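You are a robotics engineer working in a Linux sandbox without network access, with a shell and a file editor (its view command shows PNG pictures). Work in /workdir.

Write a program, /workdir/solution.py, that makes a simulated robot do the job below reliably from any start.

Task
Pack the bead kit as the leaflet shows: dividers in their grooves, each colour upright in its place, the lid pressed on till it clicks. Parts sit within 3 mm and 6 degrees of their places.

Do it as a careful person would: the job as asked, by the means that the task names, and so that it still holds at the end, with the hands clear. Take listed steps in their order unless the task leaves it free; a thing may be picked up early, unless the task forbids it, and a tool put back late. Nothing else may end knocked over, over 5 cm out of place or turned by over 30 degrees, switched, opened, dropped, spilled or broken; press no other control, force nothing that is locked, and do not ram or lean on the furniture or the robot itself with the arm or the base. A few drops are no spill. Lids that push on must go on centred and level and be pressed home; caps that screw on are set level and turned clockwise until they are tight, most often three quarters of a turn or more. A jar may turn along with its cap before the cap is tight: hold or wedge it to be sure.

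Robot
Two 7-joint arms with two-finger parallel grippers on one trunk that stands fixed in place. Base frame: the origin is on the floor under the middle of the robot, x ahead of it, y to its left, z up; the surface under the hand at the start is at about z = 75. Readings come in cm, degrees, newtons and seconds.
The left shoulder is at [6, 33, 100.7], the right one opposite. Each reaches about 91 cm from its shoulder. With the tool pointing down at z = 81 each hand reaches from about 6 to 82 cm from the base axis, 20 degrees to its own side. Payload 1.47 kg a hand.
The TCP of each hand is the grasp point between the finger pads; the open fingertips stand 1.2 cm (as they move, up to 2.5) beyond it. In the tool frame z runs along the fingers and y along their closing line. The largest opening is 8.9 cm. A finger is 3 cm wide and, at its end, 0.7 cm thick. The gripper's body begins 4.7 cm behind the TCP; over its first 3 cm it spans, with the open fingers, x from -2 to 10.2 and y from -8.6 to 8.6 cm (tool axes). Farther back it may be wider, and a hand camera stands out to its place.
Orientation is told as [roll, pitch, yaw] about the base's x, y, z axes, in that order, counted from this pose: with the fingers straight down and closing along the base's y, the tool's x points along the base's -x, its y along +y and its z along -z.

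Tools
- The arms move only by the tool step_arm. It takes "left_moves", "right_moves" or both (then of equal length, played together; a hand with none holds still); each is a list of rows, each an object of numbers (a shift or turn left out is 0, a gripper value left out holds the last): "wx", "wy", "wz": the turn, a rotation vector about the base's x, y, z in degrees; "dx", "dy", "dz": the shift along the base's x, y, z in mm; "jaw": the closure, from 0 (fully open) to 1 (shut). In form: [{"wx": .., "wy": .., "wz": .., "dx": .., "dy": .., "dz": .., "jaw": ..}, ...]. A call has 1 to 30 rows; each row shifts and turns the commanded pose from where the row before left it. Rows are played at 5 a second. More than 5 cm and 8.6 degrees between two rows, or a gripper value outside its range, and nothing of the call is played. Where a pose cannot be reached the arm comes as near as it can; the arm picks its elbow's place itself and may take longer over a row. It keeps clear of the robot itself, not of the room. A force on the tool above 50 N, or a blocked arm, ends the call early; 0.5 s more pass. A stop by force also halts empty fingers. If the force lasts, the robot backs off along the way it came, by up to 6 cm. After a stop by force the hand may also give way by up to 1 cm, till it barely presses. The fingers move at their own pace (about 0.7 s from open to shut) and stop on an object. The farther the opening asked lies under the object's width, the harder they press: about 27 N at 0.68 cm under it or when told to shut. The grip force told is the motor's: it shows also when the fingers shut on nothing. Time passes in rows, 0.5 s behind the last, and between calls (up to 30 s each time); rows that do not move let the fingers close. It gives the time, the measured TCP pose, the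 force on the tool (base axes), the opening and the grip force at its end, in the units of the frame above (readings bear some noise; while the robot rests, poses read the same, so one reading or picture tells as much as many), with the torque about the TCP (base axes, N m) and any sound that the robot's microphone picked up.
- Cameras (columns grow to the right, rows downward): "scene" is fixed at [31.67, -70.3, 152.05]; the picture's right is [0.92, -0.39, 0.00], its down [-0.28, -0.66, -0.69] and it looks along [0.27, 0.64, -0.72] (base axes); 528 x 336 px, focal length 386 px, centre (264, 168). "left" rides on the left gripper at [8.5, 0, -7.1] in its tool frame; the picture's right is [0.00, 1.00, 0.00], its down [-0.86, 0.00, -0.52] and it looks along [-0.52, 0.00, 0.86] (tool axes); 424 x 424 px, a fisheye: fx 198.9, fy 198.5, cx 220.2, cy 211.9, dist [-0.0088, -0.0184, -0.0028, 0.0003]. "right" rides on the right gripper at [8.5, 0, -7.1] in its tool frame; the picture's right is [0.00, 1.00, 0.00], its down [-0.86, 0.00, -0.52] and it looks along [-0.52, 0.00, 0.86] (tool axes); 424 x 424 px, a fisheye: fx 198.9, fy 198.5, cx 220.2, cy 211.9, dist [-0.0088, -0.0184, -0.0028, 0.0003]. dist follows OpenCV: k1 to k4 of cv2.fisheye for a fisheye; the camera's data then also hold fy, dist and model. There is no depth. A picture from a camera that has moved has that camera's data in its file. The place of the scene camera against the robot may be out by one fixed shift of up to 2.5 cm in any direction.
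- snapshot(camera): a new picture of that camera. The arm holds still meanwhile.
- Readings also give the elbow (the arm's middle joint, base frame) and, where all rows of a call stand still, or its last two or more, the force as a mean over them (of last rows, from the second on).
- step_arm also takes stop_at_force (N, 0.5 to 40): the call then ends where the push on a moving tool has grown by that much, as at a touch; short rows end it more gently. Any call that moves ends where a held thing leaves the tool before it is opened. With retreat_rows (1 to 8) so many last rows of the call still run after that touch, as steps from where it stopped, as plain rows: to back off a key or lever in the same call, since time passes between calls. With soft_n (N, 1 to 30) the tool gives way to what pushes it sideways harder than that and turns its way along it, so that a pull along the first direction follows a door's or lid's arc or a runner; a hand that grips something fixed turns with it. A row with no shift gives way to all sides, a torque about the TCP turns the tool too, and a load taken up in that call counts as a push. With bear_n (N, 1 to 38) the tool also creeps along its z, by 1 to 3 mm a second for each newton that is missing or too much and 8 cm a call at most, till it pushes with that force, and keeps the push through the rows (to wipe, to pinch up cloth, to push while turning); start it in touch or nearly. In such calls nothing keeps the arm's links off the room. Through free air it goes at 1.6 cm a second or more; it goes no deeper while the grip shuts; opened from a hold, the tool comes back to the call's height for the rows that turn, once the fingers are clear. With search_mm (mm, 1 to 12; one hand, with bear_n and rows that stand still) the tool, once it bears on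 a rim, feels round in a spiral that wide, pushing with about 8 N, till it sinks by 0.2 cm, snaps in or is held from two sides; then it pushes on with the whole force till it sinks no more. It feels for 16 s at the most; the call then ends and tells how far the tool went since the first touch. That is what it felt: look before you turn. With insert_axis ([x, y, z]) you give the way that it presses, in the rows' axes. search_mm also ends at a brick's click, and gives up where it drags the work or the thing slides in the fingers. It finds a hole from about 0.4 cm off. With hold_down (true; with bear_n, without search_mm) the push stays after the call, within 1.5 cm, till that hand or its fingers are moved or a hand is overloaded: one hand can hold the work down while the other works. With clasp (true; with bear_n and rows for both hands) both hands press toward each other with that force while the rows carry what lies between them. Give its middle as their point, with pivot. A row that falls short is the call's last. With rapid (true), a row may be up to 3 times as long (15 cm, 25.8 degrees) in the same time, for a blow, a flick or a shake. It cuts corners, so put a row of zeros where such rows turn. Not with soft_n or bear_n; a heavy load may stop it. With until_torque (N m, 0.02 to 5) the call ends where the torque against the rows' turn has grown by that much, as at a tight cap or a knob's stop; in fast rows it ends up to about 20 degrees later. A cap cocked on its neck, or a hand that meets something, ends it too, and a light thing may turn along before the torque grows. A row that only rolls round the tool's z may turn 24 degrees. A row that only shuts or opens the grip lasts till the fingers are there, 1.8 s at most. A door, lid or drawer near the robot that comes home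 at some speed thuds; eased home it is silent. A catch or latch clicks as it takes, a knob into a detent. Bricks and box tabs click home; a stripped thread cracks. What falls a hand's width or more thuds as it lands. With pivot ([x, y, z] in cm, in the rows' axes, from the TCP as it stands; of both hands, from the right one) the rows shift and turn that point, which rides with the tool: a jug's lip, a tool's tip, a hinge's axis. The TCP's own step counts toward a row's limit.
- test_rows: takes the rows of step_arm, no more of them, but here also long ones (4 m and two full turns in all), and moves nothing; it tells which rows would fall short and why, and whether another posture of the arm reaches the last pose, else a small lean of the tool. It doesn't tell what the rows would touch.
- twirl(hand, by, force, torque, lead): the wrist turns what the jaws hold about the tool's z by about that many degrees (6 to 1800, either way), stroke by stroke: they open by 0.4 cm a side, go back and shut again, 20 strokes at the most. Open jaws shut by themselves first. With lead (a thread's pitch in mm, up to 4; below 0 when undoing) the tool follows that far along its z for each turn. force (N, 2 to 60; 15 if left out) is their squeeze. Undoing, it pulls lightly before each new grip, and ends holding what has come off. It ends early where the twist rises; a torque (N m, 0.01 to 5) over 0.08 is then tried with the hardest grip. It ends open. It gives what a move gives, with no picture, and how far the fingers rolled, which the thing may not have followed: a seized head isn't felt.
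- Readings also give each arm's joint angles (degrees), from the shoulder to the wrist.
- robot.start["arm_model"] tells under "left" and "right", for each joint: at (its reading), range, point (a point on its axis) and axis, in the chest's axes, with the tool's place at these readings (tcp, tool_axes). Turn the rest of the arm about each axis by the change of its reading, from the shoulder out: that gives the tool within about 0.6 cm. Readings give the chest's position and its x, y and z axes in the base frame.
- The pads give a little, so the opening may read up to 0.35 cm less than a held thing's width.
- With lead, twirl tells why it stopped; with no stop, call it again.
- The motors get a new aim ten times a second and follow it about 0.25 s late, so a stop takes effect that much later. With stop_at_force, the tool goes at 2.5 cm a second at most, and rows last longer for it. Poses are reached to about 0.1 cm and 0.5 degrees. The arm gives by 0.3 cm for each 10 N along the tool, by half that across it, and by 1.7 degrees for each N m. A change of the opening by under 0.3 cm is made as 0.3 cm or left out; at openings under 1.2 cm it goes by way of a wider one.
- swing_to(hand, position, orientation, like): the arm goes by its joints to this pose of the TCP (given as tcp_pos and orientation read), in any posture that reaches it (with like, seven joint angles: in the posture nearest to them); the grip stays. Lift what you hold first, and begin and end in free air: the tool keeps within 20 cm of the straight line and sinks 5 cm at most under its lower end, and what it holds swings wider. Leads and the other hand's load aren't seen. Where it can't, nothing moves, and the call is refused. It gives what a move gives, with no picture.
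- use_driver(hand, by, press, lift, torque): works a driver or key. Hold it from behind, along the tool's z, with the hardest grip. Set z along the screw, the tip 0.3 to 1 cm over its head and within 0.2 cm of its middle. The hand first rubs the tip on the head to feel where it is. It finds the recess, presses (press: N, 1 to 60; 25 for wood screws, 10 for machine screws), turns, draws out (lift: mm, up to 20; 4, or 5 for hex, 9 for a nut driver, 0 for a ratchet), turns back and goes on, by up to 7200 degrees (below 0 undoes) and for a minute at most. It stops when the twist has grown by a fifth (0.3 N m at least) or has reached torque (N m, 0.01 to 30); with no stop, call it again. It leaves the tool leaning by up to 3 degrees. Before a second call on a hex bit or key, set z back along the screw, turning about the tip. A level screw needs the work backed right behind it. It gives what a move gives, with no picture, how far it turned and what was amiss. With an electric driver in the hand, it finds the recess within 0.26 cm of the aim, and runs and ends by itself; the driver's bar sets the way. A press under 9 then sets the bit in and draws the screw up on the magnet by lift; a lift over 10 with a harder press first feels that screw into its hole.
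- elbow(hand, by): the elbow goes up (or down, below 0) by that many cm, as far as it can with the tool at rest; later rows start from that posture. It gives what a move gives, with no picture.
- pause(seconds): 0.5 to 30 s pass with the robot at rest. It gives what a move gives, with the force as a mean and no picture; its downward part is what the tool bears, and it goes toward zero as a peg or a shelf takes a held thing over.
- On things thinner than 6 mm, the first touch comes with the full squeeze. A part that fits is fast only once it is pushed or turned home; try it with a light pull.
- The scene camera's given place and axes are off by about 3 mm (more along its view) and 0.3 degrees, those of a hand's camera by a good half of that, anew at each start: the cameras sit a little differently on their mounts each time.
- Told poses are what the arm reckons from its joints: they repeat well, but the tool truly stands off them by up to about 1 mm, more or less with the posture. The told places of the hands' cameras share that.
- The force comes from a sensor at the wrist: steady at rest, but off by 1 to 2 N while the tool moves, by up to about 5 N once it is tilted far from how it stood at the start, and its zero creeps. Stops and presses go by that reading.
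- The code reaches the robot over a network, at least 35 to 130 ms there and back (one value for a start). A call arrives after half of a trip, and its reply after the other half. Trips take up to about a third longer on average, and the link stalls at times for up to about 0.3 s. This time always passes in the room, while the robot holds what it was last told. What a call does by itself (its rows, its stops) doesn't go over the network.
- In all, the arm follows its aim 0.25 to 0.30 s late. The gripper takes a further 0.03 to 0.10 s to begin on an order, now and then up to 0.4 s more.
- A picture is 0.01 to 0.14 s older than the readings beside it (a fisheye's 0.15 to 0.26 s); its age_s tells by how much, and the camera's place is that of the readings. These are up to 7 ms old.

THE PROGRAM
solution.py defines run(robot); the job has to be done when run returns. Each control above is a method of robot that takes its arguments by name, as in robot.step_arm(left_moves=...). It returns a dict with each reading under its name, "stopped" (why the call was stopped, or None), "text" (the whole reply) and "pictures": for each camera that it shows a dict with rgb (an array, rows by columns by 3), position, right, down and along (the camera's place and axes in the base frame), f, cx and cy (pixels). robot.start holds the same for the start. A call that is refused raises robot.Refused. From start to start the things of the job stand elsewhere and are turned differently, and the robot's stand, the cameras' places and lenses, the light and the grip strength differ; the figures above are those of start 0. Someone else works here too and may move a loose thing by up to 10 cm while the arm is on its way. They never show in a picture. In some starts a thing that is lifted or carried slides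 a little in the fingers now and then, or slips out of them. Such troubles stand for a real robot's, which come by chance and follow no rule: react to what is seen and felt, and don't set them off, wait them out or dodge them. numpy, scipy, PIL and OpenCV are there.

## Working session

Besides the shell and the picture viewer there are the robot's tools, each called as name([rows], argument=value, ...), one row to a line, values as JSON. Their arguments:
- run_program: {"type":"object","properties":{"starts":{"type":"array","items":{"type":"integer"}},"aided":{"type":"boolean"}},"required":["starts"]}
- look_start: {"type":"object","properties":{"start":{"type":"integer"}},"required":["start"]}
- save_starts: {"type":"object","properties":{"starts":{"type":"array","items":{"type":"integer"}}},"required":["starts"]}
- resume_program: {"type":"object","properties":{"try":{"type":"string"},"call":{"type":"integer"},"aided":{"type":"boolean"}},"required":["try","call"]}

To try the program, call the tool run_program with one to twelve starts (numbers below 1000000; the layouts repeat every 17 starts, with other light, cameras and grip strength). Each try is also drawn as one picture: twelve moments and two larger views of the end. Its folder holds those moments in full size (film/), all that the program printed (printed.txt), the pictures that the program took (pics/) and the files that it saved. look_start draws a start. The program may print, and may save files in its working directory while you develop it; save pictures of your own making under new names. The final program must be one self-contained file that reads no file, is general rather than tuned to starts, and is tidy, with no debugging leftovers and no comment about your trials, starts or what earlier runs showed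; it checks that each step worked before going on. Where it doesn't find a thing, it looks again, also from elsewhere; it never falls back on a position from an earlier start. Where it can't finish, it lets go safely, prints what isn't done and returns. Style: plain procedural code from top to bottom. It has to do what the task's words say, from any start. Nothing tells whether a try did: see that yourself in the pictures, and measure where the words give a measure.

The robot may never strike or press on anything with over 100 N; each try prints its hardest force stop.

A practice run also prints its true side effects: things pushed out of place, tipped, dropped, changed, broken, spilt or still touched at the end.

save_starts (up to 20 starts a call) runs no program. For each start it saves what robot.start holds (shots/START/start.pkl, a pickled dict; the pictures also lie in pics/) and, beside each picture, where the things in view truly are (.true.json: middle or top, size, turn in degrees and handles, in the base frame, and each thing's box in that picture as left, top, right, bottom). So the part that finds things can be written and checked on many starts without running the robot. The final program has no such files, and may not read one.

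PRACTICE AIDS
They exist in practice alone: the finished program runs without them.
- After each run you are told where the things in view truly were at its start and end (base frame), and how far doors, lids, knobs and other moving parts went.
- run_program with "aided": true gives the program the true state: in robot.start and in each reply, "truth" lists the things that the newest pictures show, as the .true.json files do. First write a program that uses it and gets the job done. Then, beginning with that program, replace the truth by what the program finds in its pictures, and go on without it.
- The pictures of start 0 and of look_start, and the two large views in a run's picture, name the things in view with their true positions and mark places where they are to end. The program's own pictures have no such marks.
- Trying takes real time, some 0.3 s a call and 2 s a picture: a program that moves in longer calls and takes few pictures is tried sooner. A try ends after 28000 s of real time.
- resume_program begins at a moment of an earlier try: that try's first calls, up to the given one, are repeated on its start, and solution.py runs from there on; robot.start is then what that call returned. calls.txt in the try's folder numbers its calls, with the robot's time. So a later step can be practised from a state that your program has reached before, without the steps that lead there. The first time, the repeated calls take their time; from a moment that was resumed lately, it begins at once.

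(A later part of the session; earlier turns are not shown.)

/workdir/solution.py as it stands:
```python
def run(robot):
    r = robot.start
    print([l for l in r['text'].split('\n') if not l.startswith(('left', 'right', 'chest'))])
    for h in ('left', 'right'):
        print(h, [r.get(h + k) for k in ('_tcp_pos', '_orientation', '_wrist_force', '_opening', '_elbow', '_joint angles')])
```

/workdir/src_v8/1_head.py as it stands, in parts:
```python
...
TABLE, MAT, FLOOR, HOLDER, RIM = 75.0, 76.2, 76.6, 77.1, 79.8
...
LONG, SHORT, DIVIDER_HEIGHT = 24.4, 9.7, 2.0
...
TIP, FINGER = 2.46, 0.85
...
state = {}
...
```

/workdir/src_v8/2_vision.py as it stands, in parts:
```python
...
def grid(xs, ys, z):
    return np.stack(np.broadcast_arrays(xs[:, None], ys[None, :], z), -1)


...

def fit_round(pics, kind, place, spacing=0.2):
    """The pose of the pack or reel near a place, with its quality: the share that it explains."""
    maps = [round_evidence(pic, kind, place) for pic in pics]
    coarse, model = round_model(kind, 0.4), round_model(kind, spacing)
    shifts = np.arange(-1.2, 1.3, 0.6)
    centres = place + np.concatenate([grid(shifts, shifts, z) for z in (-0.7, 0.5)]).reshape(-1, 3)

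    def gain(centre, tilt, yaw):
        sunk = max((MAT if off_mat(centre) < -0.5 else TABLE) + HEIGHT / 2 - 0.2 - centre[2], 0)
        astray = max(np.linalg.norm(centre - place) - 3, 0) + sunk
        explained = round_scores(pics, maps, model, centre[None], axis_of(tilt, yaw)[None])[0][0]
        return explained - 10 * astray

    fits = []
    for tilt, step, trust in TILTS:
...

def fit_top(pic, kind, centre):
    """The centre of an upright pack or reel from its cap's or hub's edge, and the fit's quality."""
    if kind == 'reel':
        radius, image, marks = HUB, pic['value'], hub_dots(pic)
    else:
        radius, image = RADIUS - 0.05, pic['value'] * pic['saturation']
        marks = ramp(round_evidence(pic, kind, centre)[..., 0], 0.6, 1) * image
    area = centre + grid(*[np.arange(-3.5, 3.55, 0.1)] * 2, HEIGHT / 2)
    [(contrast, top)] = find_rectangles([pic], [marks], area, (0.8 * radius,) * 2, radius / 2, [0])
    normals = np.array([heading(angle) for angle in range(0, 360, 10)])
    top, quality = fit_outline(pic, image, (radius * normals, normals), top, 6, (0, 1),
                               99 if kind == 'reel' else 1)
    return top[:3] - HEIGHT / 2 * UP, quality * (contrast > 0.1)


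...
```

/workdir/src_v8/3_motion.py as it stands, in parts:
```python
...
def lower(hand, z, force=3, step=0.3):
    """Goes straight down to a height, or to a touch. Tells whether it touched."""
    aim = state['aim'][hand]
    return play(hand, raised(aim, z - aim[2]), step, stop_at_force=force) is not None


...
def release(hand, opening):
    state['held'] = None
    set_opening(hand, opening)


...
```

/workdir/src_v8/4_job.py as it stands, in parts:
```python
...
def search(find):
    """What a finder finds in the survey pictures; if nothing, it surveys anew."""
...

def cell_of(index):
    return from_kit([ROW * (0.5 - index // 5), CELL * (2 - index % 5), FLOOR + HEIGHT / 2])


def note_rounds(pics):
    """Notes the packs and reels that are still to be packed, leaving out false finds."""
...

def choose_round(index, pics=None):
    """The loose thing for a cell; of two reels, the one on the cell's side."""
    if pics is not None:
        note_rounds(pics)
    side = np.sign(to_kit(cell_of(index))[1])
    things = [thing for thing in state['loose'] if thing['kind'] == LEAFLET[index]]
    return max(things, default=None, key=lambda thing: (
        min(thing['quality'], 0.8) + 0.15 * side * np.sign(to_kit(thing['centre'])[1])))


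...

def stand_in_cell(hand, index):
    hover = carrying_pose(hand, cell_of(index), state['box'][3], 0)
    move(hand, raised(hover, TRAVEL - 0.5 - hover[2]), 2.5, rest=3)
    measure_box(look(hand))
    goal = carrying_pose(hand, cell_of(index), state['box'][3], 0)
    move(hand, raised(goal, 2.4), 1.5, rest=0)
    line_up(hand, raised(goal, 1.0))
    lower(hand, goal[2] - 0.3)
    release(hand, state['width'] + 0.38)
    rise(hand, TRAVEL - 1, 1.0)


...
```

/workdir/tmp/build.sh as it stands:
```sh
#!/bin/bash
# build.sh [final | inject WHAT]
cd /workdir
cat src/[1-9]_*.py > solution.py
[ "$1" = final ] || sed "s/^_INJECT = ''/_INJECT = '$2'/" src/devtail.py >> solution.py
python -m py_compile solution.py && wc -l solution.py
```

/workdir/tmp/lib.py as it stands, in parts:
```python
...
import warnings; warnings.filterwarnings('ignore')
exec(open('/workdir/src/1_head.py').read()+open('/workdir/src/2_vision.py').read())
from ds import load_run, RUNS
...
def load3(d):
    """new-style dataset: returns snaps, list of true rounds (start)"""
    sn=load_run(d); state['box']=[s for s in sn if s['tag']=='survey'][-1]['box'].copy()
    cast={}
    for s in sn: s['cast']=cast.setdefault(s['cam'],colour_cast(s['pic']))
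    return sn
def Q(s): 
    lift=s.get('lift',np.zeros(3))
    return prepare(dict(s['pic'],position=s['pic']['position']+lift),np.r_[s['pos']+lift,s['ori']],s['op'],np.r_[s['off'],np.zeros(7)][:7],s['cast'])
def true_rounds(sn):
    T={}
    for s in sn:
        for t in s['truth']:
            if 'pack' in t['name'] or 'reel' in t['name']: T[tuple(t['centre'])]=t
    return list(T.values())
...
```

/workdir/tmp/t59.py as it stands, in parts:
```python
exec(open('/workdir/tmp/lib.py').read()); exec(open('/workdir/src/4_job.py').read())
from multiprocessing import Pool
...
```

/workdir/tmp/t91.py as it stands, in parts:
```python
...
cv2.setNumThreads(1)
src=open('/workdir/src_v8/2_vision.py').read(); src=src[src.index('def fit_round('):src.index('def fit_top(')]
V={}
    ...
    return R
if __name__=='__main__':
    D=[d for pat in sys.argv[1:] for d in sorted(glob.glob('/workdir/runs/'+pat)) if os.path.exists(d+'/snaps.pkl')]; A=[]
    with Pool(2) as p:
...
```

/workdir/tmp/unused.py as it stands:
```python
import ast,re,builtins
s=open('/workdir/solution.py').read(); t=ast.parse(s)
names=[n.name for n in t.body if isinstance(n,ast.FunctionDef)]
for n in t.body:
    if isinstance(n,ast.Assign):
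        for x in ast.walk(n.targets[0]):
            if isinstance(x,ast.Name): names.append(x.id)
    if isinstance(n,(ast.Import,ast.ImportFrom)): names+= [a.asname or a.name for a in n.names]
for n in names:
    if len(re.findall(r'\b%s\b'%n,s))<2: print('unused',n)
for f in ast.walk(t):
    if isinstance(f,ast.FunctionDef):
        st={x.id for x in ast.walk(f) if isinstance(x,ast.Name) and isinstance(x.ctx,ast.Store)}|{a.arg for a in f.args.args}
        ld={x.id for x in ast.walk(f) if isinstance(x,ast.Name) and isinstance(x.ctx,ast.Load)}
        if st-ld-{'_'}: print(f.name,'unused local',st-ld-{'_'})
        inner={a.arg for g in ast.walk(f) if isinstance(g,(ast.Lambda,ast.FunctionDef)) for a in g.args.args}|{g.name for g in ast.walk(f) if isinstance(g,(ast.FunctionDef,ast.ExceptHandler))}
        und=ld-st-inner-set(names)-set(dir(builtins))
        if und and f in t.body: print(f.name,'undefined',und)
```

resume_program(try="051_start134", call=581, aided=true)

```text
start 134: the program ran to its end; ended at 881 s after 0 calls; force stops 0; side effects: kit purple is still touched; picture: runs/062_start134/film.png
truly, at the start (base frame, cm): long divider middle [68.5, 0.0, 77.2], turned -90.0 degrees; short divider middle [62.0, 18.5, 77.2], turned 0.0 degrees; short divider middle [62.0, 22.5, 77.2], turned 0.0 degrees; short divider middle [62.0, 26.5, 77.2], turned 0.0 degrees; short divider middle [62.0, 30.5, 77.2], turned 0.0 degrees; pony bead pack middle [43.5, -24.7, 77.7], turned 130.0 degrees; pony bead pack middle [37.8, 26.3, 77.0], turned 66.0 degrees; pony bead pack middle [62.7, -15.9, 77.7], turned -172.0 degrees; pony bead pack middle [58.6, 37.7, 76.5], turned 79.0 degrees; elastic cord reel middle [59.9, -23.5, 77.7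], turned -72.0 degrees; elastic cord reel middle [37.8, 17.3, 77.0], turned -140.0 degrees; pony bead pack middle [48.8, 19.5, 77.7], turned 38.0 degrees; pony bead pack middle [42.8, -19.0, 77.7], turned 17.0 degrees; pony bead pack middle [54.6, -34.3, 77.7], turned 45.0 degrees; pony bead pack middle [74.0, -26.2, 76.5], turned 106.0 degrees; bead kit lid middle [45.8, 0.0, 78.0], turned -90.0 degrees
truly, at the end (base frame, cm): long divider middle [59.0, 0.0, 77.6], turned -90.0 degrees; short divider middle [59.0, 7.4, 77.6], turned 0.0 degrees; short divider middle [58.9, 2.5, 77.6], turned 0.0 degrees; short divider middle [59.0, -2.4, 77.6], turned 0.0 degrees; short divider middle [59.0, -7.3, 77.6], turned 0.0 degrees; pony bead pack middle [61.4, 9.9, 78.1], turned 172.0 degrees; pony bead pack middle [61.5, 5.0, 78.1], turned 124.0 degrees; pony bead pack middle [61.3, 0.0, 78.1], turned -102.0 degrees; pony bead pack middle [61.4, -4.8, 78.1], turned 38.0 degrees; elastic cord reel middle [61.5, -9.7, 78.1], turned -54.0 degrees; elastic cord reel middle [56.5, 10.0, 78.1], turned -101.0 degrees; pony bead pack middle [56.4, 5.0, 78.1], turned 18.0 degrees; pony bead pack middle [56.6, 0.0, 78.1], turned 27.0 degrees; pony bead pack middle [54.6, -34.3, 77.7], turned 45.0 degrees; pony bead pack middle [74.0, -26.2, 76.5], turned 106.0 degrees; bead kit lid middle [45.8, 0.0, 78.0], turned -90.0 degrees
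['time_s: 881.4', "stopped in row 6 (right hand): the force on the tool changed by as much as was asked; the commanded pose now lies on the row's line, as far along as the tool got"]
left [[57.89, 35.03, 93.86], [0.1, -0.2, 60.2], [0.5, 0.3, 0.0], 5.52, [16.7, 33.1, 128.51], [1.7, 10.8, -4.1, 108.4, 0.7, 60.8, -122.5]]
right [[56.43, 0.03, 80.83], [0.1, 0.1, 0.1], [0.5, -0.4, -0.2], 3.19, [26.6, -25.41, 120.8], [15.0, 38.0, 22.3, 93.5, -17.0, 51.9, -136.5]]
```

resume_program(try="051_start134", call=582, aided=true)

```text
start 134: the program ran to its end; ended at 882 s after 0 calls; force stops 1, the hardest at 50 N; side effects: kit short is still touched; kit short is still touched; picture: runs/063_start134/film.png
truly, at the start (base frame, cm): long divider middle [68.5, 0.0, 77.2], turned -90.0 degrees; short divider middle [62.0, 18.5, 77.2], turned 0.0 degrees; short divider middle [62.0, 22.5, 77.2], turned 0.0 degrees; short divider middle [62.0, 26.5, 77.2], turned 0.0 degrees; short divider middle [62.0, 30.5, 77.2], turned 0.0 degrees; pony bead pack middle [43.5, -24.7, 77.7], turned 130.0 degrees; pony bead pack middle [37.8, 26.3, 77.0], turned 66.0 degrees; pony bead pack middle [62.7, -15.9, 77.7], turned -172.0 degrees; pony bead pack middle [58.6, 37.7, 76.5], turned 79.0 degrees; elastic cord reel middle [59.9, -23.5, 77.7], turned -72.0 degrees; elastic cord reel middle [37.8, 17.3, 77.0], turned -140.0 degrees; pony bead pack middle [48.8, 19.5, 77.7], turned 38.0 degrees; pony bead pack middle [42.8, -19.0, 77.7], turned 17.0 degrees; pony bead pack middle [54.6, -34.3, 77.7], turned 45.0 degrees; pony bead pack middle [74.0, -26.2, 76.5], turned 106.0 degrees; bead kit lid middle [45.8, 0.0, 78.0], turned -90.0 degrees
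truly, at the end (base frame, cm): long divider middle [59.0, 0.0, 77.6], turned -90.0 degrees; short divider middle [58.9, 7.3, 77.6], turned 0.0 degrees; short divider middle [58.9, 2.5, 77.6], turned 0.0 degrees; short divider middle [59.0, -2.4, 77.6], turned 0.0 degrees; short divider middle [59.0, -7.3, 77.6], turned 0.0 degrees; pony bead pack middle [61.4, 9.9, 78.1], turned 172.0 degrees; pony bead pack middle [61.4, 5.0, 78.1], turned 124.0 degrees; pony bead pack middle [61.3, 0.0, 78.1], turned -102.0 degrees; pony bead pack middle [61.4, -4.8, 78.1], turned 38.0 degrees; elastic cord reel middle [61.5, -9.7, 78.1], turned -54.0 degrees; elastic cord reel middle [56.5, 10.0, 78.1], turned -101.0 degrees; pony bead pack middle [56.4, 4.9, 78.1], turned 18.0 degrees; pony bead pack middle [56.5, 0.0, 78.1], turned 27.0 degrees; pony bead pack middle [54.6, -34.3, 77.7], turned 45.0 degrees; pony bead pack middle [74.0, -26.2, 76.5], turned 106.0 degrees; bead kit lid middle [45.8, 0.0, 78.0], turned -90.0 degrees
['time_s: 882.3', 'stops so far: 1, the hardest at 50 N', 'stopped in row 1 (right hand): the force on the tool passed its limit at 50 N (the readings are from after the stop); the commanded pose is now the measured one']
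left [[57.9, 35.03, 93.86], [0.1, -0.2, 60.2], [0.6, 0.1, 0.2], 5.52, [16.61, 33.1, 128.5], [1.7, 10.8, -4.1, 108.4, 0.7, 60.8, -122.5]]
right [[56.45, 0.08, 80.95], [0.3, 0.0, 0.1], [0.9, -0.8, 2.1], 3.57, [26.59, -25.5, 120.9], [14.9, 37.8, 22.4, 93.6, -16.9, 51.8, -136.6]]
```

```bash
cd /workdir; sed -n 790,812p runs/052_start134/log.txt | cut -c1-170; python - <<'E'
# how long do releases in cells last, and with what force, in all logged runs?
import glob,re,numpy as np
F=[]
for d in sorted(glob.glob('/workdir/runs/04[4-7]_*')+glob.glob('/workdir/runs/052_*')):
    try: L=open(d+'/log.txt').read().split('\n')
    except: continue
    for i,l in enumerate(L):
        if l.startswith('>> centre_in_cell') and 'stand_in_cell' in ' '.join(L[i-16:i]):
            a=[x for x in L[i-5:i] if re.match(r'   \d+ [lr] ',x)][-3:]
            if len(a)<3: continue
            g=lambda x:(eval(re.search(r'[lr] (\[.*?\])',x)[1]),eval(re.search(r'F (\[.*?\])',x)[1]),float(re.search(r'op (\S+)',x)[1]))
            lo,rel=g(a[0]),g(a[1]); F.append((np.linalg.norm(rel[1]),d[-12:],i,lo[0][2],lo[1],rel[0][2],rel[1],lo[2],rel[2],'TOUCH' in a[0]))
F.sort(reverse=True); print(len(F),np.percentile([f[0] for f in F],[50,90,99]))
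for f in F[:8]: print(f)
print('z at touch',np.percentile([f[3] for f in F],[0,5,50,95,100]))
E
```

```text
>> stand_in_cell (right, 7)
   722 r [56.52, 0.19, 85.43] [0.2, -0.2, -0.1] F [0.4, -0.5, -0.3] op 3.19 ey -24.58 j3 15.6 j7 -140.5   
  snap 77 right
     TRUTH pony bead pack [56.7, 0.2, 82.4] 27.0 0
  = fit_outline  -> ([59.04  0.12 79.8  -0.25], 1.00) 
   723 r [56.49, 0.13, 83.59] [0.2, -0.2, -0.1] F [0.7, -0.4, -0.6] op 3.19 ey -24.4 j3 15.4 j7 -140.1   
   724 r [56.52, 0.12, 83.05] [0.2, -0.2, -0.1] F [0.6, -0.2, -0.6] op 3.19 ey -24.28 j3 15.3 j7 -140.0   
   725 r [56.55, 0.18, 82.64] [-0.3, 0.2, -0.6] F [0.4, -0.2, -0.9] op 3.19 ey -24.12 j3 15.1 j7 -139.3   
   726 r [56.48, 0.17, 82.22] [0.1, -0.1, -0.2] F [0.6, -0.1, -0.6] op 3.19 ey -24.21 j3 15.2 j7 -139.7   
   728 r [56.54, 0.17, 81.13] [0.1, -0.2, -0.2] F [-0.1, -0.6, 2.1] op 3.19 ey -24.0 j3 15.0 j7 -139.4   
   729 r [56.48, 0.14, 80.98] [0.1, -0.2, -0.2] F [-0.2, -0.6, 1.7] op 3.57 ey -24.02 j3 15.1 j7 -139.4   
   731 r [56.5, 0.19, 84.96] [0.1, -0.2, -0.2] F [0.3, -0.3, -0.7] op 3.57 ey -24.61 j3 16.1 j7 -139.9   
>> centre_in_cell (7, 0.10)
   732 r [56.49, 0.15, 85.97] [0.1, 0.1, -0.2] F [0.2, -0.4, -0.4] op 5.44 ey -24.7 j3 16.4 j7 -140.3   
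  snap 78 right
     TRUTH pony bead pack [56.7, 0.2, 78.1] 27.0 0
  = fit_outline  -> ([59.03  0.11 79.8  -0.24], 1.00) 
  = fit_outline  -> ([56.65  0.19 79.6   0.  ], 1.00) 
  = fit_top (pic78, purple, [56.53  0.12 78.1 ]) -> ([56.65  0.19 78.1 ], 1.00) 
  = fit_round 1 {kind=purple centre=[56.71  0.19 78.1 ] tilt=0 yaw=15.75 gain=10.71 quality=1.36}
   733 r [56.63, 0.19, 84.98] [0.2, 0.0, -0.2] F [0.0, -0.6, -0.5] op 0.0 ey -24.59 j3 16.2 j7 -140.2   
   734 r [56.61, 0.2, 83.58] [0.2, 0.0, -0.2] F [0.6, -0.3, -0.6] op 0.0 ey -24.39 j3 16.1 j7 -139.9   
   737 r [56.59, 0.22, 81.96] [0.2, 0.1, -0.2] F [0.2, -0.2, 0.4] op 0.0 ey -24.2 j3 15.9 j7 -139.5  TOUCH 
367 [0.67082039 1.41827329 2.59034262]
(np.float64(3.472751070837068), '052_start136', 820, 80.97, [0.0, 0.2, 0.6], 81.07, [-0.6, 2.7, 2.1], 3.19, 3.59, True)
(np.float64(3.4234485537247377), '047_start102', 747, 80.85, [1.3, 0.3, 0.7], 80.97, [1.8, -0.8, 2.8], 3.2, 3.56, True)
(np.float64(2.8635642126552705), '052_start136', 526, 81.02, [-0.1, 0.2, 0.8], 81.15, [0.6, 0.0, 2.8], 3.15, 3.51, True)
(np.float64(2.7386127875258306), '052_start136', 1002, 81.57, [0.4, 0.1, 0.9], 81.59, [1.1, 2.3, 1.0], 3.19, 3.51, True)
(np.float64(2.513961017995307), '/044_start74', 589, 81.49, [0.4, 0.5, 0.7], 81.5, [-1.2, 2.2, 0.2], 3.2, 3.52, True)
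(np.float64(2.4124676163629637), '047_start105', 351, 81.46, [-0.2, -0.8, 0.8], 81.51, [0.5, -1.9, 1.4], 3.17, 3.53, True)
(np.float64(2.362202362203543), '/044_start75', 392, 81.51, [-0.2, -0.4, 1.0], 81.55, [0.1, -1.9, 1.4], 3.19, 3.52, True)
(np.float64(2.1840329667841556), '/046_start91', 385, 81.53, [-0.4, -0.2, 0.3], 81.54, [-1.0, -1.9, 0.4], 3.16, 3.52, True)
z at touch [80.85 81.   81.18 81.53 81.97]
```

```bash
cd /workdir
python - <<'E'
import re
p='/workdir/src/4_job.py'; s=open(p).read()
a="""def stand_in_cell(hand, index):
    hover ="""
b='''def stand_in_cell(hand, index):
    """Sets the held thing down in its cell. The fingers stay above the dividers, free to open."""
    hover ='''
assert s.count(a)==1; s=s.replace(a,b)
a="""    lower(hand, goal[2] - 0.3)
    release(hand, state['width'] + 0.38)"""
b="""    lower(hand, FLOOR + DIVIDER_HEIGHT + TIP + 0.05)
    release(hand, state['width'] + 0.38)"""
assert s.count(a)==1; s=s.replace(a,b); open(p,'w').write(s)
p='/workdir/src/2_vision.py'; s=open(p).read()
a="""    centres = place + np.concatenate([grid(shifts, shifts, z) for z in (-0.7, 0.5)]).reshape(-1, 3)
"""
b="""    centres = place + np.reshape([grid(shifts, shifts, z) for z in (-0.7, 0, 0.6)], (-1, 3))
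"""
assert s.count(a)==1; s=s.replace(a,b); open(p,'w').write(s)
E
diff -r src src_v8; cat > tmp/t92.py <<'E'
# survey finds and in-cell tilt checks: old against new coarse grid
from lib import *
import re,os
from multiprocessing import Pool
cv2.setNumThreads(1)
src=open('/workdir/src_v8/2_vision.py').read(); src=src[src.index('def fit_round('):src.index('def fit_top(')]
new=fit_round; g=dict(globals()); exec(src,g); old=g['fit_round']
job=open('/workdir/src/4_job.py').read(); exec(job[job.index('def cell_of('):job.index('def choose_round(')])
def one(d):
    global fit_round
    sn=load3(d); S=[s for s in sn if s['tag']=='survey'][:10]; state['box']=S[-1]['box']; pics=[Q(s) for s in S]
    T=true_rounds(S); out=[]
    for fit_round in (old,new):
        state.update(packed=set(),missed=[]); note_rounds(pics)
        e=[min(np.linalg.norm(np.subtract(t['centre'],l['centre'])) for t in T) for l in state['loose']]
        out.append((len(e),round(max(e),2),round(float(np.mean(e)),2),round(min(l['quality'] for l in state['loose']),2)))
    L=open(d+'/log.txt').read().split('\n'); n=bad=0
    for l in L:
        m=re.search(r'fit_top \(pic(\d+), (\w+), .*-> \(\[([^\]]*)\], ([\d.]+)\)',l)
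        if m and float(m[4])>.6 and int(m[1])%2:
            s=sn[int(m[1])]; state['box']=s['box']; n+=1
            bad+=new([Q(s)],m[2],np.array(m[3].split(),float),0.4)['tilt']!=0
    return d[-12:],out,n,bad
if __name__=='__main__':
    D=[d for pat in sys.argv[1:] for d in sorted(glob.glob('/workdir/runs/'+pat)) if os.path.exists(d+'/snaps.pkl')]
    with Pool(2) as p:
        for r in p.imap(one,D): print(*r,flush=True)
E
cd tmp && time timeout 570 python t92.py '052_*' '046_*' | sed 's/np.float64//g'
```

```text
diff -r src/2_vision.py src_v8/2_vision.py
530c530
<     centres = place + np.reshape([grid(shifts, shifts, z) for z in (-0.7, 0, 0.6)], (-1, 3))
---
>     centres = place + np.concatenate([grid(shifts, shifts, z) for z in (-0.7, 0.5)]).reshape(-1, 3)
diff -r src/4_job.py src_v8/4_job.py
532d531
<     """Sets the held thing down in its cell. The fingers stay above the dividers, free to open."""
539c538
<     lower(hand, FLOOR + DIVIDER_HEIGHT + TIP + 0.05)
---
>     lower(hand, goal[2] - 0.3)
052_start132 [(10, (0.2), 0.08, (0.83)), (10, (0.2), 0.08, (0.83))] 12 0
052_start134 [(10, (0.28), 0.16, (0.8)), (10, (0.28), 0.16, (0.8))] 15 0
052_start136 [(10, (0.2), 0.14, (0.79)), (10, (0.2), 0.14, (0.79))] 17 0
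052_start137 [(10, (0.21), 0.12, (0.66)), (10, (0.21), 0.12, (0.66))] 14 0
/046_start85 [(10, (0.22), 0.14, (0.79)), (10, (0.22), 0.14, (0.79))] 14 0
/046_start86 [(10, (0.14), 0.07, (0.59)), (10, (0.14), 0.07, (0.59))] 14 0
real	9m30.022s
user	0m0.516s
sys	0m0.089s
```

```bash
cd /workdir && pkill -f t92.py; tmp/build.sh final && cp solution.py final_v3.py && awk 'length>100' solution.py | wc -l && python tmp/unused.py; grep -n "truth\|pickle\|open(" solution.py
```

```text
1609 solution.py
0
fit_lid undefined {'Setback'}
call undefined {'Setback', 'arguments'}
hand_for undefined {'places'}
play undefined {'options', 'Setback'}
move undefined {'Setback'}
wiggle undefined {'Setback'}
grip undefined {'Setback'}
carrying_pose undefined {'Setback'}
let_go undefined {'Setback'}
measure_box undefined {'Setback'}
calibrate undefined {'Setback'}
search undefined {'Setback'}
get_ready undefined {'Setback'}
pick_divider undefined {'Setback'}
insert_divider undefined {'Setback'}
grip_stray undefined {'Setback'}
set_on_lid undefined {'Setback'}
recover_divider undefined {'Setback'}
put_divider undefined {'Setback'}
grasp_round undefined {'Setback'}
pick_round undefined {'Setback'}
centre_in_cell undefined {'Setback'}
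put_round undefined {'Setback'}
check_round undefined {'Setback'}
press_lid undefined {'Setback'}
put_lid undefined {'Setback'}
attempt undefined {'Setback', 'arguments'}
```

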